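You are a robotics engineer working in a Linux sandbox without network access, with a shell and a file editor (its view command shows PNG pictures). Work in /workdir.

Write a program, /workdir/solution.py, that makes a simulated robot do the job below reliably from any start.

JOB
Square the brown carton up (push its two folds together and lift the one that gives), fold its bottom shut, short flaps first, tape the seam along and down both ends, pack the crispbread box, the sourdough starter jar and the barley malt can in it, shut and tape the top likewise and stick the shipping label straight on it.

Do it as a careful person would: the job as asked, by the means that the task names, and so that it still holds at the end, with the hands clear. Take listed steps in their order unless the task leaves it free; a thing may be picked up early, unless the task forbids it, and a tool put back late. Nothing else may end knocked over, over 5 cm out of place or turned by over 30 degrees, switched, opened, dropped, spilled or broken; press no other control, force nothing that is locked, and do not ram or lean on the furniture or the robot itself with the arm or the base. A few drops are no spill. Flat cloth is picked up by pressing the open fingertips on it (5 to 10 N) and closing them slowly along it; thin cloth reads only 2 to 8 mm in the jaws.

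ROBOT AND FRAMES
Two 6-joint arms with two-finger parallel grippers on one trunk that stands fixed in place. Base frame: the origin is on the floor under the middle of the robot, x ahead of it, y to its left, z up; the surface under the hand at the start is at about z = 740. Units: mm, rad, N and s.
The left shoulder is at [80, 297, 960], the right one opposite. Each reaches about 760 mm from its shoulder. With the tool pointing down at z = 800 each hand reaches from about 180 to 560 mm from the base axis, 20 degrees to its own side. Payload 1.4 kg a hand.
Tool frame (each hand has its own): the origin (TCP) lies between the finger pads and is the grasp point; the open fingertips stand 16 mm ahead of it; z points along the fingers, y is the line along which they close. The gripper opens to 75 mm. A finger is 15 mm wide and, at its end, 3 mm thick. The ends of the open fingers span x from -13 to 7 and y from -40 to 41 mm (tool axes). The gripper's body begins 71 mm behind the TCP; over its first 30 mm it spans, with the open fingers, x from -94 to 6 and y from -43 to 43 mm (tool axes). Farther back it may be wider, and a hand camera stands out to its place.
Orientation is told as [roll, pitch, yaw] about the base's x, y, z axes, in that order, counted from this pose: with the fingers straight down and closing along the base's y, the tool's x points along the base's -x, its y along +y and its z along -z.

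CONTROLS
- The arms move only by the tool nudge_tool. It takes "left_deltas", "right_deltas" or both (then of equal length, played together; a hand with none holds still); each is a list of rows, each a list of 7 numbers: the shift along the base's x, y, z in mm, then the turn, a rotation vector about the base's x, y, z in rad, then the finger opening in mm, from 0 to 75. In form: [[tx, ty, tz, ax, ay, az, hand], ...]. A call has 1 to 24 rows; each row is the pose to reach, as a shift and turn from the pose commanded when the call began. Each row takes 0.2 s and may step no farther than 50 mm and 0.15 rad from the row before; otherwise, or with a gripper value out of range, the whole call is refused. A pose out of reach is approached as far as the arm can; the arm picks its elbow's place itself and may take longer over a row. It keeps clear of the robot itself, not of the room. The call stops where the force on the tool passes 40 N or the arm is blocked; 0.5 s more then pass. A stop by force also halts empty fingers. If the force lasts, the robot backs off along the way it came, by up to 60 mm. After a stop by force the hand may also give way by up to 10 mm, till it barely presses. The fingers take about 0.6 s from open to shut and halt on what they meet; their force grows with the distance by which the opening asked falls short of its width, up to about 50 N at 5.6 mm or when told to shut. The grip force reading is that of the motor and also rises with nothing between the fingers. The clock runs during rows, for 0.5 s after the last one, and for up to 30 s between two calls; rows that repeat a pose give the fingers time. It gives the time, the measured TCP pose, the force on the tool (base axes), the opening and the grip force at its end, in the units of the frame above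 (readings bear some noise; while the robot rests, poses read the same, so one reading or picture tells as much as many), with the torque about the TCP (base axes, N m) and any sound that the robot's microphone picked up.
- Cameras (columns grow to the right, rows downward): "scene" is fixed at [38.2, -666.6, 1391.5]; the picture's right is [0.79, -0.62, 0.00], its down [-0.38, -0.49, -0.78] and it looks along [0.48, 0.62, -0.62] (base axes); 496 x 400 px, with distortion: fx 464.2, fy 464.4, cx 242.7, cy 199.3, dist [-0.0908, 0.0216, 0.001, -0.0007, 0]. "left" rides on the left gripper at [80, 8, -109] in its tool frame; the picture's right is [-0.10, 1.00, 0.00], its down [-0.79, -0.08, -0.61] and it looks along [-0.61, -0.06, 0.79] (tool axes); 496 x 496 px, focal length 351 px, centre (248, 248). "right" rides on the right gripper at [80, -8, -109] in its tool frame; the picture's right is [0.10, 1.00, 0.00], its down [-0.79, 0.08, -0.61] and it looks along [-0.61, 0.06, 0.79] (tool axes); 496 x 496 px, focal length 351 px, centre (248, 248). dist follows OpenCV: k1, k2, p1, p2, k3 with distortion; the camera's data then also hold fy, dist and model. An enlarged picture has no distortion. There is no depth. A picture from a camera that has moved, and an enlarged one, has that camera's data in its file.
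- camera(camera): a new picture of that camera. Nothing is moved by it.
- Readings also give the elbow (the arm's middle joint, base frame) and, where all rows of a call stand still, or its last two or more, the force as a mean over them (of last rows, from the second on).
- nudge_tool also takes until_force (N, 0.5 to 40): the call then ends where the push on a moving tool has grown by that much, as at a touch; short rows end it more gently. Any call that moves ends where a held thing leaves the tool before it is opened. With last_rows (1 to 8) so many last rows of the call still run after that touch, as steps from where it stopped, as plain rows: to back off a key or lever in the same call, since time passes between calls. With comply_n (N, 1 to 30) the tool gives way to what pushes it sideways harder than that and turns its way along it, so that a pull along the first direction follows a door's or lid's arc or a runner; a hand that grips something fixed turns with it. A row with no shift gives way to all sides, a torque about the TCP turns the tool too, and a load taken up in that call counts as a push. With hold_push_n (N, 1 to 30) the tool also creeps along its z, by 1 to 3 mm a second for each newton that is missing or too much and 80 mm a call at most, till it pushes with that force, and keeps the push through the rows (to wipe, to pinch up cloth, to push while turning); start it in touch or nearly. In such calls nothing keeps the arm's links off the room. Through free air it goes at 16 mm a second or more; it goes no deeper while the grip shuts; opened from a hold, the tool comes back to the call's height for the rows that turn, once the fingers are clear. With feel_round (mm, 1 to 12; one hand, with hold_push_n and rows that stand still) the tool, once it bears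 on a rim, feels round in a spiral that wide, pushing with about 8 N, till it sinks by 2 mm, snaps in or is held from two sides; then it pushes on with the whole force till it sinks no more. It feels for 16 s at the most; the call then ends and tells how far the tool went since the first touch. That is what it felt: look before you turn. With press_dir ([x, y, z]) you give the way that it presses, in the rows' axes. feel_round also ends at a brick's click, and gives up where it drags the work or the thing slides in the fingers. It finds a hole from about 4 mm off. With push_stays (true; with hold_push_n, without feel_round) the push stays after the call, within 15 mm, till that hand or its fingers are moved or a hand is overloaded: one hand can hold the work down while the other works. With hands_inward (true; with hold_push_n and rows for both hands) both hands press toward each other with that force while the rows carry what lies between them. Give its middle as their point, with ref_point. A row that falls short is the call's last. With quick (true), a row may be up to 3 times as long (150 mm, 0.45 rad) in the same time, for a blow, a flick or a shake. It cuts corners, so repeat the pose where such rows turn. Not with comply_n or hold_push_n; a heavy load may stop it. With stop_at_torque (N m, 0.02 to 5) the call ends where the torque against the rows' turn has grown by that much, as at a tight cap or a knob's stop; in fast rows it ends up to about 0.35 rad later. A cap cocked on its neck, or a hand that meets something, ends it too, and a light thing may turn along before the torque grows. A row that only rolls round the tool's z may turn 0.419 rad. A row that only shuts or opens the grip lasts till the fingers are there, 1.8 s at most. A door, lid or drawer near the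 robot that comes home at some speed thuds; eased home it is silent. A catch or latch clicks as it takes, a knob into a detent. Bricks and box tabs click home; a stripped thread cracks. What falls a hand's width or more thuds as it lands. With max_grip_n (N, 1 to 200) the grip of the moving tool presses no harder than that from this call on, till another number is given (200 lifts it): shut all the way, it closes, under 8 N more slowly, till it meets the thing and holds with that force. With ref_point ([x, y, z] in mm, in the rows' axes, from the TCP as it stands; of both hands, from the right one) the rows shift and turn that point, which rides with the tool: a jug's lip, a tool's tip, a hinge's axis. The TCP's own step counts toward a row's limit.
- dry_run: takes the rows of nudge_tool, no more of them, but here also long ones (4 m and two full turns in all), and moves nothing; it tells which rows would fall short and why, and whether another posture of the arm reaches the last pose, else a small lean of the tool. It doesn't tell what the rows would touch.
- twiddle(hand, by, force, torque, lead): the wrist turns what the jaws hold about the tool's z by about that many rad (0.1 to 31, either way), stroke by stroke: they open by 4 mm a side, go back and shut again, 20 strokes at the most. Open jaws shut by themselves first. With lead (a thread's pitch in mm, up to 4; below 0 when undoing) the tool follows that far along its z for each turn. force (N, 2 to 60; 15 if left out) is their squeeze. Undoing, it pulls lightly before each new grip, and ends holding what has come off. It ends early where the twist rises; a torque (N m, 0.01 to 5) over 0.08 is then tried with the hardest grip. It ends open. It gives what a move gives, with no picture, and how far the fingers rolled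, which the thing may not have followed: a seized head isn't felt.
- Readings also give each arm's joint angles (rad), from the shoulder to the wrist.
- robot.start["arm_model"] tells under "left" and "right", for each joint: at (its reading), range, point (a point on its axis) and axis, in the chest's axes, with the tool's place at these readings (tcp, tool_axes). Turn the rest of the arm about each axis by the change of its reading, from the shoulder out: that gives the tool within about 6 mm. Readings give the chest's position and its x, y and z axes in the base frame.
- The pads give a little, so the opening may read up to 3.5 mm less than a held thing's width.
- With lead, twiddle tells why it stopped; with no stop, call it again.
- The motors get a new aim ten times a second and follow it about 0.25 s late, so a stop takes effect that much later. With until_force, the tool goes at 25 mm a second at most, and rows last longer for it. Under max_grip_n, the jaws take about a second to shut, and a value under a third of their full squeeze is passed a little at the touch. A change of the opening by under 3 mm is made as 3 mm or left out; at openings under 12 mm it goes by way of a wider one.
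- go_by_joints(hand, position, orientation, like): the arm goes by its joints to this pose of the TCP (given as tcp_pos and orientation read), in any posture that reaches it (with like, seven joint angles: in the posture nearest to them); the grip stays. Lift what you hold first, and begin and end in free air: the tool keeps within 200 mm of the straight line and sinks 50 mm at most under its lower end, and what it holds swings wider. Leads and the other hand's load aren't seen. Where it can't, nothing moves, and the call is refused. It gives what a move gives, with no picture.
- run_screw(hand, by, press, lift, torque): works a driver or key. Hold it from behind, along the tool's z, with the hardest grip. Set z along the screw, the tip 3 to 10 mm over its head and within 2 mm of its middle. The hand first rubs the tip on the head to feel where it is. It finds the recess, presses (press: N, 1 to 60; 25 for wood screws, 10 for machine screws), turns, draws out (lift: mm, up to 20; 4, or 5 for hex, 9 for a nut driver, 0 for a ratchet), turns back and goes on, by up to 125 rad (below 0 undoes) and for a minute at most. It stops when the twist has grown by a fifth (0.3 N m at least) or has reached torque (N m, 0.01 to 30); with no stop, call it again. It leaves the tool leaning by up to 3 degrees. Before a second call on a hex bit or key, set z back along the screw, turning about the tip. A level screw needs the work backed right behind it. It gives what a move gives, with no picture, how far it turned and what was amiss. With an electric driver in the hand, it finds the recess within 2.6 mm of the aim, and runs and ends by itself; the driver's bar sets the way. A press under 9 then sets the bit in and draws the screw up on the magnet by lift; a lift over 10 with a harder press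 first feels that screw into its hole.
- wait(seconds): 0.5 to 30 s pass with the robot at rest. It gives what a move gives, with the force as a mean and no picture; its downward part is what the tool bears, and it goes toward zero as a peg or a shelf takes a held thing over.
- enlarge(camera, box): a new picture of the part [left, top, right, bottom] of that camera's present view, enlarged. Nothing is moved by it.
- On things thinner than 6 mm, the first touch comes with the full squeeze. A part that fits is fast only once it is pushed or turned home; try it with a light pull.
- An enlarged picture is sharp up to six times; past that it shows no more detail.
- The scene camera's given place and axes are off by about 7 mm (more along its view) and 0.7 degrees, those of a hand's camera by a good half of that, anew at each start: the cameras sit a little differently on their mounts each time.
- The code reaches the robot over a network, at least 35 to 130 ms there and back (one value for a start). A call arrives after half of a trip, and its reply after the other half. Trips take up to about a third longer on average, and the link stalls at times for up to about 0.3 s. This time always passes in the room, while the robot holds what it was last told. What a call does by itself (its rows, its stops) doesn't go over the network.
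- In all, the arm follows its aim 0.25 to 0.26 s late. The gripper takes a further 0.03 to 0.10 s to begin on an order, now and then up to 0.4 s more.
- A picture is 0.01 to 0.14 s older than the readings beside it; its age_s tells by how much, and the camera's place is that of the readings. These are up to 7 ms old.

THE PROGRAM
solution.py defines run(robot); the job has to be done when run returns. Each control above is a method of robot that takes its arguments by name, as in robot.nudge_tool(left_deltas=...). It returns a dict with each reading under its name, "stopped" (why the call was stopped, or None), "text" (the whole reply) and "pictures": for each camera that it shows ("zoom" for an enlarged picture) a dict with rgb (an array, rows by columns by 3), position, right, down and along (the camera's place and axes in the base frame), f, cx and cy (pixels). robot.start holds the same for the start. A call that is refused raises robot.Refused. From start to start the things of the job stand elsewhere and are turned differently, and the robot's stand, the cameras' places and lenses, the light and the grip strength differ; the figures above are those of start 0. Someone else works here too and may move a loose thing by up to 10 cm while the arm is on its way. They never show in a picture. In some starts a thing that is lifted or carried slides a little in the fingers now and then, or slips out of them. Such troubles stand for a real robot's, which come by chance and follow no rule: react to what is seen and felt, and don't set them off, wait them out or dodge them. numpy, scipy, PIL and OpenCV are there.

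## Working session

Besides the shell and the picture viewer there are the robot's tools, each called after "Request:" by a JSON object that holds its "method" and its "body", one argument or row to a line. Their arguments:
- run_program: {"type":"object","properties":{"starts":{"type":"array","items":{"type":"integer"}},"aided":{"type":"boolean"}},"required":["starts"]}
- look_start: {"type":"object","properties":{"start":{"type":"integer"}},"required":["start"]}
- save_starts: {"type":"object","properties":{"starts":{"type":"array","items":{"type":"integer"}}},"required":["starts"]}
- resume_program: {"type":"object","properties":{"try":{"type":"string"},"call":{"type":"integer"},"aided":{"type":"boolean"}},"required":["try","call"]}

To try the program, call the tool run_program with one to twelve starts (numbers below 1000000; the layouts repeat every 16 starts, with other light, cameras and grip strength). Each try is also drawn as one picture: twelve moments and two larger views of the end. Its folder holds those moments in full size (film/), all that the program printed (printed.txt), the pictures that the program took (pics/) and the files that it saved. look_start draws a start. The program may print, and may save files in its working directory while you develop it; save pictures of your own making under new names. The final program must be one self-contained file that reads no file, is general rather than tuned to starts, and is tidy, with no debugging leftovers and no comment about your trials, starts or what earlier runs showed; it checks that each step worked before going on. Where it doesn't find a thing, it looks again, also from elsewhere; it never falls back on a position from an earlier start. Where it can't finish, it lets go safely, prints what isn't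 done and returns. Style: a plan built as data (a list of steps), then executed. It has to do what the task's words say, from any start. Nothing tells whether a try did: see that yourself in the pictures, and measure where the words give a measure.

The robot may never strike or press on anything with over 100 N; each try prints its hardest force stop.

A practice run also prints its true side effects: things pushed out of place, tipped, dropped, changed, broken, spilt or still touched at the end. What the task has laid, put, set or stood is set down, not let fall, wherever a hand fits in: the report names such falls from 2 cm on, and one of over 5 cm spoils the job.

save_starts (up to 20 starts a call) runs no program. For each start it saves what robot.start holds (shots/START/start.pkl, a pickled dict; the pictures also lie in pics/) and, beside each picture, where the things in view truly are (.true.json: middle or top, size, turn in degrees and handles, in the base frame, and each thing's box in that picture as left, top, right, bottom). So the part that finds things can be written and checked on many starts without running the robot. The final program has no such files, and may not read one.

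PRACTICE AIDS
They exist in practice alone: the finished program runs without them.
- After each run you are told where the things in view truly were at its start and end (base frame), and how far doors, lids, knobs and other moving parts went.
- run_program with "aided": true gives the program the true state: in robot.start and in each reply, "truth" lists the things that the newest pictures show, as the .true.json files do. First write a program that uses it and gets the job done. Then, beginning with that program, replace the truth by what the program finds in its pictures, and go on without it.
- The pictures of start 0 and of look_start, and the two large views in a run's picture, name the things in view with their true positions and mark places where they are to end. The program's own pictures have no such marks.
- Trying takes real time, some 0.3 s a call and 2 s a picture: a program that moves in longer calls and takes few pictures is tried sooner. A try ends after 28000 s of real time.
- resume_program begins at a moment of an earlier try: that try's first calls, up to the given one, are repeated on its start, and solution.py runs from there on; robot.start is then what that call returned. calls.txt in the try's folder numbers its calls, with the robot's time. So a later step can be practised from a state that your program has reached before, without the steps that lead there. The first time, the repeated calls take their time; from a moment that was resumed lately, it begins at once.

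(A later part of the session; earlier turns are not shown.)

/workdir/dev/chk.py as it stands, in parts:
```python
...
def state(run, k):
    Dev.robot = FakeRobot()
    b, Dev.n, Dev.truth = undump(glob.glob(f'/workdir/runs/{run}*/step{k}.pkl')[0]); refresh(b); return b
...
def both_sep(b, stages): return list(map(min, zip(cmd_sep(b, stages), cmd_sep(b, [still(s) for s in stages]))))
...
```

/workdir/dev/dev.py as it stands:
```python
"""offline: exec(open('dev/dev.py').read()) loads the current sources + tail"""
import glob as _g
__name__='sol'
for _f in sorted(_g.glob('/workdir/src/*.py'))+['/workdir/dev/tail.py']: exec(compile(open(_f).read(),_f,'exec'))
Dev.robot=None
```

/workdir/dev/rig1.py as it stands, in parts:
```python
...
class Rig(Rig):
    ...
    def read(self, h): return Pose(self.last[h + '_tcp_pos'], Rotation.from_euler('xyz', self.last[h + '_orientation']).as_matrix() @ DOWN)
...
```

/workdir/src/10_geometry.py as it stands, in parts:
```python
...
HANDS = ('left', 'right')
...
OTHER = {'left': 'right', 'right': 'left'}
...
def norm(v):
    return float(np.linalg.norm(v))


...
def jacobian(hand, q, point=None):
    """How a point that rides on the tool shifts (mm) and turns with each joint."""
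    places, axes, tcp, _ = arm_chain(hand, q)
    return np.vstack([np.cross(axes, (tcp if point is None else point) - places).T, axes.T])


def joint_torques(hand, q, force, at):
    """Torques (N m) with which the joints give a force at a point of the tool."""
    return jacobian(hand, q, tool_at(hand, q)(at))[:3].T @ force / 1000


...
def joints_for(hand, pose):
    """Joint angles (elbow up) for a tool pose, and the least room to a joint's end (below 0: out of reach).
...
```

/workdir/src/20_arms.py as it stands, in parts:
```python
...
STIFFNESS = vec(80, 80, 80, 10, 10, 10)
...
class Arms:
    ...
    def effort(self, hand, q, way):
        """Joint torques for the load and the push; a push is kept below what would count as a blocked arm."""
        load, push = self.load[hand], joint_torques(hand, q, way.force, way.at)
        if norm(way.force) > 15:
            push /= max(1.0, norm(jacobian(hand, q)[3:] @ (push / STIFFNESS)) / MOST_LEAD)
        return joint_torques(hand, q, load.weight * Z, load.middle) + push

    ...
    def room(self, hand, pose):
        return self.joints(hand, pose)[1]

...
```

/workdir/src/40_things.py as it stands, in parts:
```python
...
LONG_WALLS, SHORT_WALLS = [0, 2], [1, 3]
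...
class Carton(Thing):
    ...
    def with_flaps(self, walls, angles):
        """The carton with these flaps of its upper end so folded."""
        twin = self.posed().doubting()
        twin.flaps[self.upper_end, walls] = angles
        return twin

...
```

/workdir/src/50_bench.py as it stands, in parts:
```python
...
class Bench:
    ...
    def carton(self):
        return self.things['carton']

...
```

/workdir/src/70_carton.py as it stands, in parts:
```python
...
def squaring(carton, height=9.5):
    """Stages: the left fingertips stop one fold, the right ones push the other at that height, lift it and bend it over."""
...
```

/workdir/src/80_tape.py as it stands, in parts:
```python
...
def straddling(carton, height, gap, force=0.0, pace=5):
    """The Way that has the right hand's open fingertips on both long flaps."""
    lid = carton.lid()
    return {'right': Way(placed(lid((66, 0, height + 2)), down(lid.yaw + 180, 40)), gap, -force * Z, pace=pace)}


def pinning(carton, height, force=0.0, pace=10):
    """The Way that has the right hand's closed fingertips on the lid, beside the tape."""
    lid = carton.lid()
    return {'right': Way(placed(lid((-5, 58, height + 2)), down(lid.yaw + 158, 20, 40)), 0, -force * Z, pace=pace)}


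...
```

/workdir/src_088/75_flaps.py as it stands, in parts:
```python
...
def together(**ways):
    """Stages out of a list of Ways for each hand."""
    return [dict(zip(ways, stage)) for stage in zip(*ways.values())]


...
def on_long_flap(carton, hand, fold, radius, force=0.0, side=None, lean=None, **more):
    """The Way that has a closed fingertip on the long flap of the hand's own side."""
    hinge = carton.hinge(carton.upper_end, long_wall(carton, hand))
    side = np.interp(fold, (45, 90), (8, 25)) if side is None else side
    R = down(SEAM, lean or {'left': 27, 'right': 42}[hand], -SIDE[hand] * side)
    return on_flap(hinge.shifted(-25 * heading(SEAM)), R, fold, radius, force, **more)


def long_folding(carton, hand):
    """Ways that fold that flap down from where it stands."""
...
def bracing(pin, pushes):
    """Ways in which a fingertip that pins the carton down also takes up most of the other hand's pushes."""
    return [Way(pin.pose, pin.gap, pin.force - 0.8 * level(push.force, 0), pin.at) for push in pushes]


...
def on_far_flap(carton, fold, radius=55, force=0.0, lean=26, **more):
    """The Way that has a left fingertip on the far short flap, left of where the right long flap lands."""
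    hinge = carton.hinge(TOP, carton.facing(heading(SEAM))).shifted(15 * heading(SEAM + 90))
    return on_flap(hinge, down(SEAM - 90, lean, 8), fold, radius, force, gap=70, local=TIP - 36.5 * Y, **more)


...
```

```bash
cd /workdir; sed -n '/== step 15 /,/== step 16 /p' runs/101_start16/log.txt | cut -c1-200; sed -n '/== step 20 /,/== step 22 /p' runs/101_start16/log.txt | cut -c1-220; cat src/87_label.py
```

```text
== step 15 after call 384 clock 658.8 real 1248 fold the top flaps
[385]  r tip=[272.7 -276.5 984.8] e=[-1.8 -1.8 -0.5] eR=[-0.1 0.1 -0.1] F=[3.1 1.6 2.4] gap=62.1
[389] see carton [452.8 35.7 792.5] yaw 31.3 fold 88 flaps [[90, 90, 90, 90], [0, 0, 0, 0]] | err [0.3 0.5 0.5] 0.6deg fold 87 bb=90? fb=90? lb=92 rb=90 m=0.91 moved 1
    goods crispbread box [-2.5 -1.1 29.0] [451.0, 33.0, 777.0] y-58.0 t0
    goods sourdough starter jar [77.5 42.1 35.0] [496.0, 112.0, 783.0] y-167.0 t0
    goods barley malt can [51.9 -19.7 34.0] [507.0, 46.0, 782.0] y3.0 t0
[390]  l tip=[526.6 99.1 835.5] e=[1.9 0.9 3.0] eR=[0.2 -0.1 0.4] F=[-0.9 -0.6 7.8] gap=70.2
[390]  r tip=[388.4 -32.0 821.8] e=[-0.6 -0.3 -6.1] eR=[-0.3 -0.1 0.6] F=[0.0 2.0 4.7] gap=62.2
[395]  l tip=[526.9 99.4 836.6] e=[2.9 1.6 -2.5] eR=[1.1 -0.6 0.4] F=[1.0 -3.8 17.3] gap=70.2
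[396]  r tip=[376.7 -39.9 792.3] e=[2.4 1.5 4.8] eR=[0.2 -0.8 0.0] F=[0.2 -0.7 1.5] gap=14.1
[397]  r tip=[375.3 -40.8 792.2] e=[1.2 0.7 4.8] eR=[-0.2 -0.6 0.6] F=[-3.3 -4.1 0.0] gap=9.0
[399]  r tip=[389.5 -30.2 930.4] e=[-0.3 0.8 -3.8] eR=[-0.1 0.2 0.2] F=[-3.0 -0.8 -1.5] gap=0.0
[404]  l tip=[528.4 100.1 836.8] e=[4.2 2.1 -2.3] eR=[1.7 -1.1 0.7] F=[-5.1 0.6 16.4] gap=70.2
[404]  r tip=[444.0 1.5 870.8] e=[-5.4 3.8 -4.4] eR=[-0.1 0.6 0.8] F=[1.7 -0.6 7.2] gap=0.0
[409]  l tip=[564.3 143.1 917.5] e=[3.3 -1.7 3.2] eR=[-0.2 -1.1 0.1] F=[-8.2 1.5 -2.4] gap=70.1
[411]  r tip=[452.8 1.0 851.1] e=[4.9 0.2 4.1] eR=[-0.4 -0.9 -0.7] F=[-2.5 -1.1 13.4] gap=0.0
[412]  l tip=[560.5 143.8 915.4] e=[-0.3 -0.9 1.2] eR=[-0.1 -0.1 -0.2] F=[-6.4 0.7 -1.5] gap=0.0
[419]  l tip=[417.5 36.9 849.2] e=[1.7 -6.9 2.0] eR=[-1.6 -0.5 0.5] F=[3.1 -4.2 10.2] gap=0.0
[419]  r tip=[453.5 1.2 849.3] e=[4.7 1.9 2.1] eR=[0.3 -0.5 -0.2] F=[0.1 1.9 21.9] gap=0.0
[425]  l tip=[392.1 83.3 924.6] e=[2.0 -2.8 2.4] eR=[-0.6 -0.6 -0.1] F=[2.6 -3.9 0.8] gap=0.0
[425]  r tip=[474.5 -40.0 921.8] e=[1.1 1.3 -0.3] eR=[-0.0 -0.5 -0.2] F=[-7.9 -1.1 -2.3] gap=0.0
[429] see carton [452.9 37.0 792.5] yaw 32.0 fold 87 flaps [[90, 90, 90, 90], [52, 92, 54, 92]] | err [0.2 0.7 0.5] 0.0deg fold 88 bb=90 bt=53 fb=90 ft=51 lb=92 lt=94 rb=90? rt=89 m=0.94 moved 1
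== step 16 after call 429 clock 729.3 real 1416 fetch the tape gun for the top
== step 20 after call 537 clock 900.3 real 1852 lay the label on the carton
[539]  l tip=[399.6 110.4 953.8] e=[0.8 -0.0 -2.4] eR=[0.0 0.2 -0.1] F=[-2.7 2.0 -1.1] gap=39.8
[543] see label feeder [593.8 366.4 815.0] yaw -11.8 | err [-0.2 -0.6 0.0] yaw -102.0 tilt 0 m=0.64 moved 2
[544]  l tip=[553.7 374.6 823.1] e=[0.9 -0.5 4.3] eR=[0.2 -0.6 0.0] F=[-3.5 0.9 2.6] gap=39.8
[545]  l tip=[554.8 374.8 824.5] e=[1.9 -0.3 5.6] eR=[0.1 -0.9 0.1] F=[-6.1 0.9 3.5] gap=0.2
[546]  l tip=[573.1 371.5 918.5] e=[0.7 0.5 3.3] eR=[0.2 -0.8 0.2] F=[-1.9 1.2 -4.3] gap=0.2
[549] see carton [452.5 47.8 792.5] yaw 26.4 fold 87 flaps [[90, 90, 90, 90], [90, 90, 90, 90]] | err [-1.0 11.5 0.5] 5.6deg fold 87 bb=90 bt=90 fb=90 ft=90 lb=91 lt=94 rb=90? rt=90 m=0.58 moved 11
   held shipping label [449.4 70.7 955.2] yaw 31.7 | err [4.4 5.7 23.2] yaw -59.0 tilt 32 my tilt 4
[551] see carton [452.4 36.2 792.5] yaw 31.9 fold 87 flaps [[90, 90, 90, 90], [90, 90, 90, 90]] | err [-1.2 -0.0 0.5] 0.1deg fold 87 bb=90 bt=90 fb=90 ft=90 lb=91 lt=94 rb=90? rt=90 m=0.67 moved 12
   held shipping label [453.6 84.0 956.0] yaw 26.2 | err [5.6 4.0 25.0] yaw -64.0 tilt 33 my tilt 4
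[553] see carton [452.5 46.7 792.5] yaw 26.8 fold 87 flaps [[90, 90, 90, 90], [90, 90, 90, 90]] | err [-1.0 10.5 0.5] 5.2deg fold 87 bb=90 bt=90 fb=90 ft=90 lb=91 lt=94 rb=90? rt=90 m=0.62 moved 10
   held shipping label [450.4 74.6 953.6] yaw 31.7 | err [4.4 4.6 23.6] yaw -59.0 tilt 34 my tilt 4
[555] see carton [452.5 36.4 792.5] yaw 31.9 fold 87 flaps [[90, 90, 90, 90], [90, 90, 90, 90]] | err [-1.1 0.1 0.5] 0.0deg fold 87 bb=90 bt=90 fb=90 ft=90 lb=91 lt=94 rb=90? rt=90 m=0.67 moved 10
   held shipping label [452.9 83.9 955.4] yaw 26.7 | err [5.9 3.9 25.4] yaw -64.0 tilt 33 my tilt 4
TROUBLE 20 Trouble('the carton does not stay put') approach:1644 < lay_label:2347
[555]  true [453.5 36.3 792.0] ex[85 53  0] ey[  0   0 100] yaw 31.9 fold 87 bbf=90 btf=90 fbf=90 ftf=90 lbf=91 ltf=94 rbf=90? rtf=90
Could not lay the label on the carton: the carton does not stay put.
== recover after call 555
[556]  l tip=[415.5 63.6 957.9] e=[0.2 -1.2 1.8] eR=[-0.4 0.0 -0.2] F=[0.6 -4.0 -1.7] gap=0.2
[557]  l tip=[415.6 64.5 1056.7] e=[0.4 -0.4 0.7] eR=[-0.6 -0.1 -0.1] F=[0.7 0.1 -1.9] gap=0.2
[558]  r tip=[233.7 -323.2 946.5] e=[-1.2 0.3 -0.7] eR=[-0.1 0.3 -0.3] F=[3.4 -1.4 1.5] gap=74.9
[559]  r tip=[234.3 -323.5 1007.0] e=[1.8 0.6 -0.3] eR=[-0.1 -0.8 -0.3] F=[-2.4 1.0 -3.2] gap=74.9
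[562] see carton [452.9 37.4 792.5] yaw 32.0 fold 87 flaps [[90, 90, 90, 90], [90, 90, 90, 90]] | err [-0.7 1.1 0.5] 0.1deg fold 87 bb=90 bt=90 fb=90 ft=90 lb=91 lt=94 rb=90? rt=90 m=0.89 moved 1
   held shipping label [451.1 91.2 1058.4] yaw 26.5 | err [6.1 1.2 24.4] yaw -63.0 tilt 33 my tilt 5
   recovered; held {'left': 'shipping label'} packed {'crispbread box', 'barley malt can', 'sourdough starter jar'}
== step 20 after call 562 clock 942.6 real 1936 lay the label on the carton
[564] see carton [452.5 47.5 792.5] yaw 26.6 fold 87 flaps [[90, 90, 90, 90], [90, 90, 90, 90]] | err [-1.1 11.2 0.5] 5.4deg fold 87 bb=90 bt=90 fb=90 ft=90 lb=91 lt=94 rb=90? rt=90 m=0.56 moved 10
   held shipping label [451.3 75.2 950.1] yaw 32.0 | err [4.3 4.2 23.1] yaw -58.0 tilt 33 my tilt 4
[566] see carton [452.3 36.0 792.5] yaw 32.0 fold 87 flaps [[90, 90, 90, 90], [90, 90, 90, 90]] | err [-1.2 -0.2 0.5] 0.1deg fold 87 bb=90 bt=90 fb=90 ft=90 lb=91 lt=94 rb=90? rt=90 m=0.60 moved 11
   held shipping label [454.2 83.1 956.0] yaw 26.6 | err [5.2 4.1 25.0] yaw -64.0 tilt 33 my tilt 4
[568] see carton [452.5 36.2 792.5] yaw 32.0 fold 87 flaps [[90, 90, 90, 90], [90, 90, 90, 90]] | err [-1.1 -0.0 0.5] 0.1deg fold 87 bb=90 bt=90 fb=90 ft=90 lb=91 lt=94 rb=90? rt=90 m=0.56 moved 0
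   held shipping label [450.2 74.9 954.3] yaw 32.2 | err [4.2 4.9 23.3] yaw -58.0 tilt 33 my tilt 4
[571] see shipping label [436.6 65.7 844.9] yaw 31.0 | err [-1.4 1.7 -6.1] yaw -58.0 tilt 2 m=0.98 moved 2
   held shipping label [436.9 64.4 852.0] yaw 32.0 | err [-1.1 0.4 1.0] yaw -58.0 tilt 2 my tilt 4
[572]  r tip=[235.2 -324.5 949.9] e=[-3.5 -0.3 0.7] eR=[-0.1 0.2 -0.2] F=[2.0 -0.4 -0.6] gap=0.0
[575]  r tip=[473.0 81.7 851.8] e=[-1.8 2.0 -0.1] eR=[0.2 -0.3 0.3] F=[0.5 0.5 8.3] gap=0.0
[576]  l tip=[401.4 42.0 854.2] e=[2.1 0.1 1.2] eR=[0.4 -0.1 0.0] F=[0.1 5.7 3.0] gap=13.8
[577]  l tip=[372.9 23.0 858.7] e=[2.3 -0.9 0.8] eR=[-0.2 -0.3 -0.1] F=[-0.3 7.6 1.0] gap=14.1
[579]  r tip=[474.2 82.2 889.0] e=[-0.6 2.5 2.1] eR=[0.3 -0.4 0.3] F=[0.1 0.3 -3.2] gap=0.0
   least room step 20 0.06 r J4
== step 21 after call 579 clock 971.0 real 2014 press the label down
[584] see carton [452.5 36.4 792.5] yaw 32.0 fold 87 flaps [[90, 90, 90, 90], [90, 90, 90, 90]] | err [-0.1 1.2 0.5] 0.0deg fold 87 bb=90 bt=90 fb=90 ft=90 lb=91 lt=94 rb=90? rt=90 m=0.84 moved 0
[587] see shipping label [436.9 63.5 844.9] yaw 32.2 | err [-0.1 0.5 -1.1] yaw -58.0 tilt 0 m=0.75 moved 2
[589]  l tip=[397.4 111.2 953.7] e=[-1.1 1.1 -2.4] eR=[-0.1 0.5 -0.1] F=[-1.0 0.0 1.1] gap=0.0
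[592] see carton [451.7 36.5 792.5] yaw 31.4 fold 87 flaps [[90, 90, 90, 90], [90, 90, 90, 90]] | err [-0.8 1.3 0.5] 0.5deg fold 87 bb=90 bt=90 fb=90 ft=90 lb=91? lt=94 rb=90 rt=90 m=0.90 moved 1
[600]  l tip=[408.5 18.5 854.6] e=[-0.2 1.1 -0.3] eR=[0.2 0.1 0.0] F=[-0.4 0.7 -4.1] gap=0.0
[604] see carton [452.5 36.1 792.5] yaw 31.9 fold 87 flaps [[90, 90, 90, 90], [90, 90, 90, 90]] | err [-0.1 0.9 0.5] 0.1deg fold 87 bb=90 bt=90 fb=90 ft=90 lb=91 lt=94 rb=90? rt=90 m=0.85 moved 1
[607] see shipping label [437.2 63.6 844.9] yaw 31.8 | err [0.2 0.6 -0.1] yaw -58.0 tilt 0 m=0.76 moved 2
   least room step 21 0.12 l J4
== step 22 after call 607 clock 1039.1 real 2136 clear the hands


# ---------------------------------------------------------------- the label

LABEL = Thing('shipping label', FEEDER.shapes[1:], (-57, -38, 0), (57, 38, 1), 180)
HANGING_LABEL = Load(balls=[(x, 0, z, 26) for x in (-20, 20) for z in (30, 60, 90)])
# Where the fingertips go, along the label and above it, as they lay it down from its far end on.
LAYING = ((-24, 85), (-26, 55), (-32, 40), (-38, 25), (-41, 15), (-42, 8))


def at_label(pose, swing, along, height, gap=None, tilt=18, roll=0, pace=7):
    """The Way that has the left hand's jaws over and under the near end of a label with that pose."""
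    R = pose.R @ turn(Y, tilt) @ turn(X, roll) @ tool_axes(heading(swing), Y)
    return {'left': Way(placed(pose((along, 0, height)), R), gap, pace=pace)}


def take_label(bench):
    """Pinches the end that stands out from the feeder and peels the label off."""
    def pinch(feeder, roll, swing, tilt):
        stations = ((-80, 55, 40), (-76, tilt / 6, 40), (-42, tilt / 6, 40), (-36, 25, 0), (-22, 100, 0))
        return [at_label(feeder.pose, swing, *station, tilt, roll, 10) for station in stations]

    def plan(feeder):
        slants = itertools.product((0, -12), (0, -15, -30), (14, 18, 10, 22, 26, 30, 36))
        return max((pinch(feeder, *slant) for slant in slants), key=lambda stages: min(15, bench.ease(stages, [feeder.name])))

    arms = bench.arms
    bring_round(bench)
    bench.go({'right': HOME['right']})
    stages = approach(bench, plan, FEEDER.name, math.inf)
    arms.run(*stages[1:3])
    arms.grip(['left'], 0)
    bench.held['left'] = LABEL.moved(arms.aim('left').inv() * bench.things[FEEDER.name].pose)
    arms.load['left'] = HANGING_LABEL
    arms.run(*stages[3:])


def label_waits(bench):
    """Whether the scene camera shows the label still on the feeder."""
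    feeder = bench.things[FEEDER.name]
    spots = feeder.pose(np.array([(x, y, 0) for x in range(0, 50, 8) for y in range(-28, 29, 8)]))
    return np.mean(bench.eyes.shade(bench.views(feeder, []), spots, 'pale') > 0.5) > 0.4


def label_spot(carton):
    """Lengthwise on the left long flap."""
    return carton.lid() * lying(0, -33, 0, 180)


def label_miss(bench, hands):
    """The pose of the label on the lid in the axes of its spot, or None where it is not seen."""
    label = LABEL.moved(label_spot(bench.carton))
    found = bench.measure(label, bench.views(label, hands))
    return found and label.pose.inv() * found.pose


def on_label(pose, hand, along, across, height, force=0.0):
    """The Way that has closed fingertips on the label."""
    R, low = (down(pose.yaw + 88, 45, -20), 7) if hand == 'right' else (down(pose.yaw - 20, 15), 2)
    return {hand: Way(placed(pose((along, across, height + low)), R), 0, -force * Z, pace=9, rest=2 * (force > 0))}


def lay_label(bench):
    """Lays the label on lightly, so that it can still be put right, and presses its far end before letting go."""
    arms = bench.arms
    if 'left' not in bench.held:
        take_label(bench)
    swing = math.degrees(math.asin(bench.held['left'].pose.R[2, 1]))
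    approach(bench, lambda carton: [at_label(label_spot(carton), swing, -24, 110)], leeway=math.inf)
    aim = spot = label_spot(bench.carton)
    for tries_left in (2, 1, 0):
        arms.run(*[at_label(aim, swing, *station) for station in LAYING])
        miss = label_miss(bench, ['left'])
        if miss is None and label_waits(bench):
            bench.release('left')
            raise Trouble('the fingers have missed the label')
        if not tries_left or miss is None or norm(miss.p) < 8 and abs(miss.yaw) < 3:
            break
        arms.run(*[at_label(aim, swing, *station) for station in LAYING[::-1]])
        aim = aim * miss.inv()
    bench.go(on_label(spot, 'right', 42, -8, 35))
    arms.run(on_label(spot, 'right', 42, -8, 5), on_label(spot, 'right', 42, -8, 0, 6))
    bench.release('left')
    arms.grip(['left'], 14)
    arms.run(at_label(aim, swing, -62, 11), at_label(aim, swing, -76, 13))
    arms.run(on_label(spot, 'right', 42, -8, 5), on_label(spot, 'right', 42, -8, 35))


def press_label(bench):
    """Dabs the label down all over; a rubbing fingertip would drag the carton along."""
    bench.inspect()
    miss = label_miss(bench, HANDS)
    if miss is None:
        raise Trouble('the label is not on the carton')
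    bench.go({'right': HOME['right']})
    approach(bench, lambda carton: [on_label(label_spot(carton) * miss, 'left', 50, 0, 35)])
    pose = label_spot(bench.carton) * miss
    dabs = [(way * along, across) for way, across in ((-1, 0), (1, 25), (-1, -25)) for along in range(-48, 49, 16)]
    bench.arms.run(*[on_label(pose, 'left', *dab, *press) for dab in dabs for press in ((8,), (0, 8), (8,))])
    bench.inspect()
    miss = label_miss(bench, HANDS)
    if miss is None or abs(miss.yaw) > 6:
        raise Trouble('the label is not straight on the carton')
```

```bash
cd /workdir; ls runs/101_start17 | head -30 | tr '\n' ' '; grep -E "^ *(40[3-9]|41[0-7])\b" runs/101_start17/calls.txt | cut -c1-330; echo; grep -E "^ *(41[1-9])\b" runs/101_start16/calls.txt | cut -c1-330
```

```text
calls.txt film film.png log.txt pics printed.txt see032.jpg see043.jpg see047.jpg see052.jpg see062.jpg see067.jpg see084.jpg see089.jpg see099.jpg see107.jpg see112.jpg see121.jpg see126.jpg see135.jpg see140.jpg see151.jpg see156.jpg see162.jpg see167.jpg see186.jpg see191.jpg see199.jpg see207.jpg see219.jpg 403 736.4 s nudge_tool
404 737.2 s nudge_tool
405 738.9 s nudge_tool
406 743.2 s nudge_tool
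407 745.1 s nudge_tool
408 745.9 s nudge_tool
409 746.8 s nudge_tool
410 747.6 s nudge_tool
411 748.4 s nudge_tool
412 749.2 s nudge_tool
413 750.8 s nudge_tool
414 753.3 s nudge_tool
415 754.3 s nudge_tool
416 755.2 s nudge_tool
417 756.5 s nudge_tool

411 701.9 s nudge_tool
412 703.6 s nudge_tool
413 709.2 s nudge_tool
414 710.6 s nudge_tool
415 711.6 s nudge_tool
416 715.4 s nudge_tool
417 716.4 s nudge_tool
418 717.2 s nudge_tool
419 717.9 s nudge_tool
```

```bash
cd /workdir; cat dev/chk.py | head -70; cat src/80_tape.py
```

```text
"""offline helpers: fake bench and stage checks"""
exec(open('/workdir/dev/dev.py').read())
class FakeRobot:
    start = pickle.load(open('/workdir/shots/4/start.pkl', 'rb'))
def fake(edge=300):
    b = Bench(FakeRobot()); b.edge = edge; b.ends = (-450, 450); b.site = vec(450, 0, TABLE); return b
def upside(psi, x=450, y=0, flaps=None):
    c = Carton().posed(Pose((x, y, 866), turn(Z, psi) @ np.column_stack([X, -Z, Y])), 90)
    if flaps is not None: c.flaps[BOTTOM] = flaps
    return c
def upright(psi, x=450, y=0, flaps=None):
    c = Carton(); c.flaps[BOTTOM] = 90
    if flaps is not None: c.flaps[TOP] = flaps
    return c.posed(Pose((x, y, 794), turn(Z, psi) @ np.column_stack([X, Z, -Y])), 90)
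def parts(b, hand, way, carton=None, other=None):
    q, room = joints_for(hand, way.pose); gap = way.gap if way.gap is not None else b.arms.gap[hand]
    on = b.arms.on_tool(hand, gap); m, r = arm_balls(hand, q, on); n = len(on)
    keep = np.ones(len(r), bool); keep[[0, 1, 6, 7]] = False
    c = min(off_block(m[keep], r[keep], *k) for k in carton.blocks()) if carton else 99
    room_b = min(off_block(m, r, *k) for k in b.blocks(['carton']))
    body = min(min(off_block(m[:n], r[:n], *k) for k in BODY), off_balls(m[:n], r[:n], m[n:n + 7], r[n:n + 7]))
    arm = 99 if other is None else off_balls(m, r, *arm_balls(OTHER[hand], joints_for(OTHER[hand], other.pose)[0], b.arms.on_tool(OTHER[hand], other.gap or 0)))
    return room, c, room_b, body, arm, q
def check(b, stages, cartons=None):
    last = {}
    for i, s in enumerate(stages):
        last.update(s); c = cartons[i] if isinstance(cartons, list) else cartons; out = []
        for h, w in s.items():
            p = parts(b, h, w, c, last.get(OTHER[h])); out.append('%s %s room %.2f box %.0f env %.0f body %.0f arm %.0f' % (h[0], w.pose(TIP).round().astype(int), *p[:5]))
        print(i, ' | '.join(out))
def scores(b, hand, poses, carton, gap=0, blocks=None):
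    """vectorised: room, box, env, body for many poses"""
    qr = [joints_for(hand, p) for p in poses]; q = np.array([a for a, _ in qr]); room = np.array([r for _, r in qr])
    on = b.arms.on_tool(hand, gap); m, r = arm_balls(hand, q, on); n = len(on)
    keep = np.ones(len(r), bool); keep[[0, 6]] = False
    box = np.min([off_block(m[:, keep], r[keep], *k) for k in carton.blocks()], 0) if carton else 99 + 0 * room
    env = np.min([off_block(m, r, *k) for k in b.blocks(['carton'])], 0)
    body = np.minimum(np.min([off_block(m[:, :n], r[:n], *k) for k in BODY], 0), off_balls(m[:, :n], r[:n], m[:, n:n + 7], r[n:n + 7]))
    return np.column_stack([room, box, env, body])
def best_axes(b, hand, stations, grid, gap=0, local=TIP, top=5, wb=3.0):
    """stations: (point, rotation applied to R0, carton)"""
    Rs = [down(*g) for g in grid]; S = None
    for point, Q, c in stations:
        s = scores(b, hand, [placed(point, Q @ R, local) for R in Rs], c, gap); S = s if S is None else np.minimum(S, s)
    val = np.min([S[:, 0] * 100, S[:, 1] * wb + 10, S[:, 2], S[:, 3] - 10], 0)
    return [(round(val[i]), tuple(grid[i]), S[i].round(2).tolist()) for i in np.argsort(-val)[:top]]
def state(run, k):
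    Dev.robot = FakeRobot()
    b, Dev.n, Dev.truth = undump(glob.glob(f'/workdir/runs/{run}*/step{k}.pkl')[0]); refresh(b); return b
def cmd_sep(b, stages):
    """separation of the arms at the commanded poses"""
    last = {}; out = []
    for s in stages:
        last.update(s)
        if len(last) < 2: continue
        B = []
        for h in HANDS:
            w = last[h]; q = b.arms.command_for(h, b.arms.joints(h, w.pose)[0], w, np.zeros(6)); B += list(arm_balls(h, q, b.arms.on_tool(h, w.gap or 0)))
        out.append(int(off_balls(*B)))
    return out
def still(stage): return {h: Way(w.pose, w.gap) for h, w in stage.items()}
def both_sep(b, stages): return list(map(min, zip(cmd_sep(b, stages), cmd_sep(b, [still(s) for s in stages]))))
import json
from PIL import Image
def views_at(run, k, n=3, back=0):
    """the bench at the start of step k and the last n pictures before it (arms must not have moved since)"""
    b = state(run, k); d = glob.glob(f'/workdir/runs/{run}*')[0]
    calls = [int(l.split()[0]) for l in open(d + '/calls.txt') if l.split()[-1] in ('camera', 'enlarge')]
    fs = [p for p in sorted(glob.glob(d + '/pics/*.png'), key=lambda p: int(os.path.basename(p).split('_')[0])) if not os.path.basename(p).startswith('000')]
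    got = [f for c, f in zip(calls[::-1], fs[::-1]) if c <= Dev.n][:n][::-1]; out = []


# ---------------------------------------------------------------- the tape gun

GUN_GRIP = {'right': Pose((-115, HANDLE_Y, 3), tool_axes(vec(sin(35), 0, -cos(35)), -X)),
            'left': Pose((-50, HANDLE_Y, 0), tool_axes(vec(sin(10), 0, cos(10)), X))}
HANDOVER = placed(vec(420, -140, 1110), turn(Y, 45) @ turn(X, 90), vec(-75, HANDLE_Y, 0))


def hand_over(bench, giver):
    """The other hand takes the gun by its handle from the opposite side."""
    arms, taker = bench.arms, OTHER[giver]
    bench.go({giver: HANDOVER * bench.held[giver].pose.inv()}, pace=25)
    bench.go({taker: Way(backed_off(HANDOVER * GUN_GRIP[taker], 70), 60)})
    gun = bench.look_in_hand(giver, HANDS)
    crowding = 68 - abs(gun.pose.inv().p[0] - GUN_GRIP[taker].p[0])
    shift = np.clip(crowding, 0, 3 if taker == 'left' else 22) * SIDE[taker] * X
    grip = arms.pose(giver) * gun.pose * GUN_GRIP[taker].shifted(shift)
    arms.run({taker: Way(backed_off(grip, 35), pace=15)}, {taker: Way(grip, pace=10, rest=1)})
    arms.settle(taker)
    arms.grip([taker], 0, GUN.width)
    taken = bench.grips(taker, GUN)
    if taken:
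        bench.hold(taker, gun, arms.pose(taker).inv() * arms.pose(giver) * gun.pose)
        bench.release(giver)
        arms.run({hand: Way(arms.aim(hand)) for hand in HANDS})
    arms.grip(bench.free, 60)
    arms.run({hand: Way(backed_off(arms.aim(hand), 70), pace=15) for hand in bench.free})
    if not taken:
        raise Trouble('the fingers have missed the tape gun')


def pick_gun(bench):
    bench.go({'left': HOME['left']})
    take(bench, 'right', bench.things[GUN.name], GUN_GRIP['right'], 60)
    bench.lift('right', 75)
    bench.look_in_hand('right', ['right'])


def put_gun_back(bench):
    def astray():
        shift, angle = bench.things[GUN.name].pose.gap_to(home)
        return shift > 25 or angle > 0.25

    if 'left' in bench.held:
        hand_over(bench, 'left')
        bench.go({'left': HOME['left']})
    home = bench.homes[GUN.name]
    if not bench.held and astray():
        pick_gun(bench)
    if bench.held:
        bench.go({'right': home.shifted(45 * Z) * bench.held['right'].pose.inv()}, pace=25)
        bench.arms.run({'right': Way(home.shifted(22 * Z) * bench.look_in_hand('right', ['right']).pose.inv(), pace=8)})
        set_down(bench, 'right', home, 60)
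        bench.look(bench.things[GUN.name], ['right'])
    if astray():
        raise Trouble('the tape gun is not back in its place')


def fetch_gun(bench):
    """The right hand picks the gun up and gives it to the left one, once the carton stands ready."""
    if 'right' in bench.held or not at_site(bench):
        put_gun_back(bench)
        bring_round(bench)
    if not bench.held:
        pick_gun(bench)
        hand_over(bench, 'right')


# The roller's middle is that far from the lid's middle when it is on an end wall, and that high when it is on the lid.
ON_END, ON_LID, TAIL = LONG / 2 + CARD + 12, 12.0, 46.0
GUN_TILT = ((-100, -20, 60, 100, ON_END, ON_END + 45), (-84, -96, -115, -127, -135, -122))


class Stroke:
    """Runs the gun's roller up the far end, along the seam and down the near end, in the lid's axes.

    The arm gives so much that a hard-pressed roller would shoot round the edges, so it eases off there.
    """

    def __init__(self, bench):
        self.arms, self.lid, self.gun = bench.arms, bench.carton.lid(), bench.held['left'].pose
        self.torn = False

    def way(self, along, height, forward=0.0, downward=0.0, pace=8):
        R = self.lid.R @ turn(Y, -np.interp(along, *GUN_TILT)) @ turn(X, -90)
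        return Way(placed(self.lid((along, 0, height)), R, ROLLER) * self.gun.inv(), None,
                   self.lid.R @ vec(forward, 0, -downward), self.gun(ROLLER), pace)

    def roll(self, *stations):
        """Takes the roller through the stations and tells how far along and how high it then is."""
        self.arms.run(*[{'left': self.way(*station)} for station in stations])
        return self.lid.inv()((self.arms.pose('left') * self.gun)(ROLLER))[::2]

    def begin(self):
        along, _ = self.roll((-ON_END - 14, -TAIL, 0, 0, 15), (-ON_END - 3, -TAIL, 0, 0, 4), (-ON_END, -TAIL, 5.5))
        if abs(along + ON_END) > 20:
            raise Trouble('the roller does not find the far end')
        self.lid = self.lid * Pose((along + ON_END) * X)
        self.roll((-ON_END, -10, 5.5), (-ON_END - 2, -8), (-ON_END - 2, 8), (12 - ON_END, ON_LID + 9), (-101, ON_LID + 4, 0, 0, 4))
        if 'rip' not in self.arms.heard:
            raise Trouble('the tape does not take on the far end')
        if self.roll((-101, ON_LID, 0, 7), (-85, ON_LID, 0.8, 7))[0] < -105:
            raise Trouble('the roller does not come onto the lid')
        self.along_lid(-60, -28)

    def along_lid(self, *stations):
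        along, height = self.roll(*[(along, ON_LID, 0.8, 7) for along in stations])
        if abs(along - stations[-1]) > 25 or abs(height - ON_LID) > 20:
            raise Trouble('the roller does not run along the lid')

    def finish(self):
        self.roll((103, ON_LID, 0.8, 5.5))
        for beyond in range(3, 25, 3):
            along, height = self.roll((ON_END + beyond, -14, 0, 0, 4))
            if along > ON_END:
                break
        else:
            raise Trouble('the roller does not come over the near edge')
        self.roll((ON_END + 4, min(height, -17), 0, 0, 4), (ON_END, min(height, -17), -5.5), (ON_END, -TAIL, -5.5))
        self.torn = 'snap' in self.arms.heard
        self.roll((ON_END + 15, -TAIL), (ON_END + 40, 0, 0, 0, 15), (ON_END + 45, 75, 0, 0, 15))


def straddling(carton, height, gap, force=0.0, pace=5):
    """The Way that has the right hand's open fingertips on both long flaps."""
    lid = carton.lid()
    return {'right': Way(placed(lid((66, 0, height + 2)), down(lid.yaw + 180, 40)), gap, -force * Z, pace=pace)}


def pinning(carton, height, force=0.0, pace=10):
    """The Way that has the right hand's closed fingertips on the lid, beside the tape."""
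    lid = carton.lid()
    return {'right': Way(placed(lid((-5, 58, height + 2)), down(lid.yaw + 158, 20, 40)), 0, -force * Z, pace=pace)}


def tape(bench):
    """The right hand keeps the flaps shut, and later the carton still, while the left one lays the tape."""
    arms = bench.arms
    approach(bench, lambda carton: [{**straddling(carton, 75, 66), 'left': Stroke(bench).way(-ON_END - 25, 50)}])
    bench.look_in_hand('left', ['right'])
    carton, stroke = bench.carton, Stroke(bench)
    arms.run(*[straddling(carton, *station) for station in ((42, 66, 0, 12), (25, 62, 8), (8, 54, 14), (0, 50, 22))])
    if arms.tip('right')[2] > carton.lid().p[2] + 12:
        raise Trouble('the flaps do not shut')
    bench.put(carton.with_flaps(range(4), 90))
    arms.heard = ''
    stroke.begin()
    arms.run(straddling(carton, 0, 50), straddling(carton, 40, 50, pace=15))
    bench.go({'right': Way(HOME['right'], 0)})
    stroke.along_lid(20, 60, 92)
    bench.go(pinning(carton, 40))
    arms.run(pinning(carton, 6), pinning(carton, 0, 18, 4))
    stroke.finish()
    arms.run(pinning(carton, 0), pinning(carton, 40))
    bench.go({'right': HOME['right']})
    if stroke.torn:
        raise Trouble('the tape has torn on the way')


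def check_tape(bench):
    """The flaps stay shut, and tape shows along the seam and down the near end, wherever these are in view."""
    carton = bench.inspect()

    def shades(view, strip):
        spots = [[(along, across, height) for across in (-12, -6, 6, 12)] for along, height in strip]
        return bench.eyes.shade([view], carton.lid()(spots), 'orange').mean(1)

    seam = np.fmax.reduce([shades(view, [(along, 1) for along in range(-90, 91, 10)]) for view in bench.sights])
    end = shades(bench.sights[-1], [(LONG / 2 + CARD, -drop) for drop in (15, 25, 35)])
    if carton.upper_flaps.min() < 80 or np.sum(seam < 0.5) > 2 or np.all(end < 0.4):
        raise Trouble('the seam is not taped from end to end')
```

```bash
cd /workdir; cat > tmp/t1.py <<'E'
exec(open('/workdir/dev/chk.py').read())
b = state('101_start17', 15); a = b.arms
def lead(h, w):
    q = joints_for(h, w.pose)[0]; raw = joint_torques(h, q, w.force, w.at) / STIFFNESS; e = a.effort(h, q, w) / STIFFNESS; J = jacobian(h, q)
    return 'raw rot %.2f used rot %.2f shift %.0f joints %s' % (norm(J[3:] @ raw), norm(J[3:] @ e), norm(J[:3] @ e), e.round(2).tolist())
for name, c in (('top', b.carton), ('bottom', state('101_start17', 7).carton.with_flaps(LONG_WALLS, 0))):
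  for other in HANDS:
    hand = OTHER[other]
    for F, side, lean in ((24, None, 30), (24, 18, 24), (20, None, 30), (21, 20, 25)):
        pushes, pin = long_folding(c, hand), on_long_flap(c, other, 91, 48, F, side, lean=lean)
        br = bracing(pin, pushes); st = together(**{hand: pushes, other: br})
        print(name, other, F, side, lean, lead(other, pin), '| max', max(lead(other, w)[:12] for w in br), 'sep', min(both_sep(b, st)), 'room %.2f' % a.room(other, pin.pose))
print(lead('left', on_far_flap(b.carton, 100, 55, 24)))
print(lead('right', straddling(b.carton, 0, 50, 22)['right']), lead('right', pinning(b.carton, 0, 18)['right']))
c = state('101_start17', 3).carton; s = squaring(c)[5]
for h in HANDS: print(lead(h, s[h]))
E
python3 tmp/t1.py
```

```text
top left 24 None 30 raw rot 0.56 used rot 0.52 shift 159 joints [-0.0, 0.12, 0.1, 0.3, -0.03, -0.03] | max raw rot 0.57 sep 39 room 0.91
top left 24 18 24 raw rot 0.47 used rot 0.47 shift 146 joints [-0.0, 0.13, 0.1, 0.24, -0.02, -0.03] | max raw rot 0.48 sep 10 room 0.96
top left 20 None 30 raw rot 0.47 used rot 0.47 shift 144 joints [-0.0, 0.1, 0.09, 0.27, -0.03, -0.03] | max raw rot 0.48 sep 32 room 0.91
top left 21 20 25 raw rot 0.44 used rot 0.44 shift 134 joints [-0.0, 0.11, 0.09, 0.23, -0.02, -0.03] | max raw rot 0.44 sep 13 room 0.98
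top right 24 None 30 raw rot 0.44 used rot 0.44 shift 142 joints [-0.0, 0.14, 0.09, 0.18, 0.18, -0.04] | max raw rot 0.44 sep 45 room 1.01
top right 24 18 24 raw rot 0.39 used rot 0.39 shift 130 joints [-0.0, 0.14, 0.09, 0.15, 0.13, -0.03] | max raw rot 0.39 sep 23 room 0.80
top right 20 None 30 raw rot 0.36 used rot 0.36 shift 118 joints [-0.0, 0.12, 0.08, 0.15, 0.15, -0.03] | max raw rot 0.37 sep 33 room 1.01
top right 21 20 25 raw rot 0.35 used rot 0.35 shift 116 joints [-0.0, 0.12, 0.08, 0.13, 0.13, -0.03] | max raw rot 0.35 sep 25 room 0.83
bottom left 24 None 30 raw rot 0.57 used rot 0.52 shift 153 joints [-0.0, 0.11, 0.1, 0.29, -0.03, -0.03] | max raw rot 0.58 sep 32 room 1.03
bottom left 24 18 24 raw rot 0.48 used rot 0.48 shift 140 joints [-0.0, 0.12, 0.1, 0.24, -0.02, -0.03] | max raw rot 0.49 sep 4 room 0.86
bottom left 20 None 30 raw rot 0.48 used rot 0.48 shift 141 joints [-0.0, 0.1, 0.09, 0.27, -0.03, -0.03] | max raw rot 0.48 sep 25 room 1.03
bottom left 21 20 25 raw rot 0.44 used rot 0.44 shift 129 joints [-0.0, 0.11, 0.09, 0.23, -0.02, -0.03] | max raw rot 0.45 sep 5 room 0.92
bottom right 24 None 30 raw rot 0.44 used rot 0.44 shift 134 joints [-0.0, 0.14, 0.1, 0.18, 0.18, -0.04] | max raw rot 0.44 sep 45 room 0.85
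bottom right 24 18 24 raw rot 0.39 used rot 0.39 shift 121 joints [-0.0, 0.14, 0.09, 0.15, 0.13, -0.03] | max raw rot 0.39 sep 28 room 0.64
bottom right 20 None 30 raw rot 0.37 used rot 0.37 shift 112 joints [-0.0, 0.11, 0.08, 0.15, 0.15, -0.03] | max raw rot 0.37 sep 35 room 0.85
bottom right 21 20 25 raw rot 0.35 used rot 0.35 shift 108 joints [-0.0, 0.12, 0.08, 0.13, 0.13, -0.03] | max raw rot 0.35 sep 25 room 0.68
raw rot 0.34 used rot 0.34 shift 119 joints [-0.02, 0.13, 0.08, 0.09, 0.14, -0.04]
raw rot 0.50 used rot 0.50 shift 156 joints [0.0, 0.12, 0.09, 0.29, -0.03, 0.0] raw rot 0.33 used rot 0.33 shift 110 joints [0.0, 0.11, 0.07, 0.12, 0.18, -0.04]
raw rot 0.36 used rot 0.36 shift 100 joints [0.11, 0.01, 0.01, 0.03, -0.34, 0.08]
raw rot 0.39 used rot 0.39 shift 105 joints [0.1, -0.01, -0.02, -0.12, -0.35, 0.08]
```

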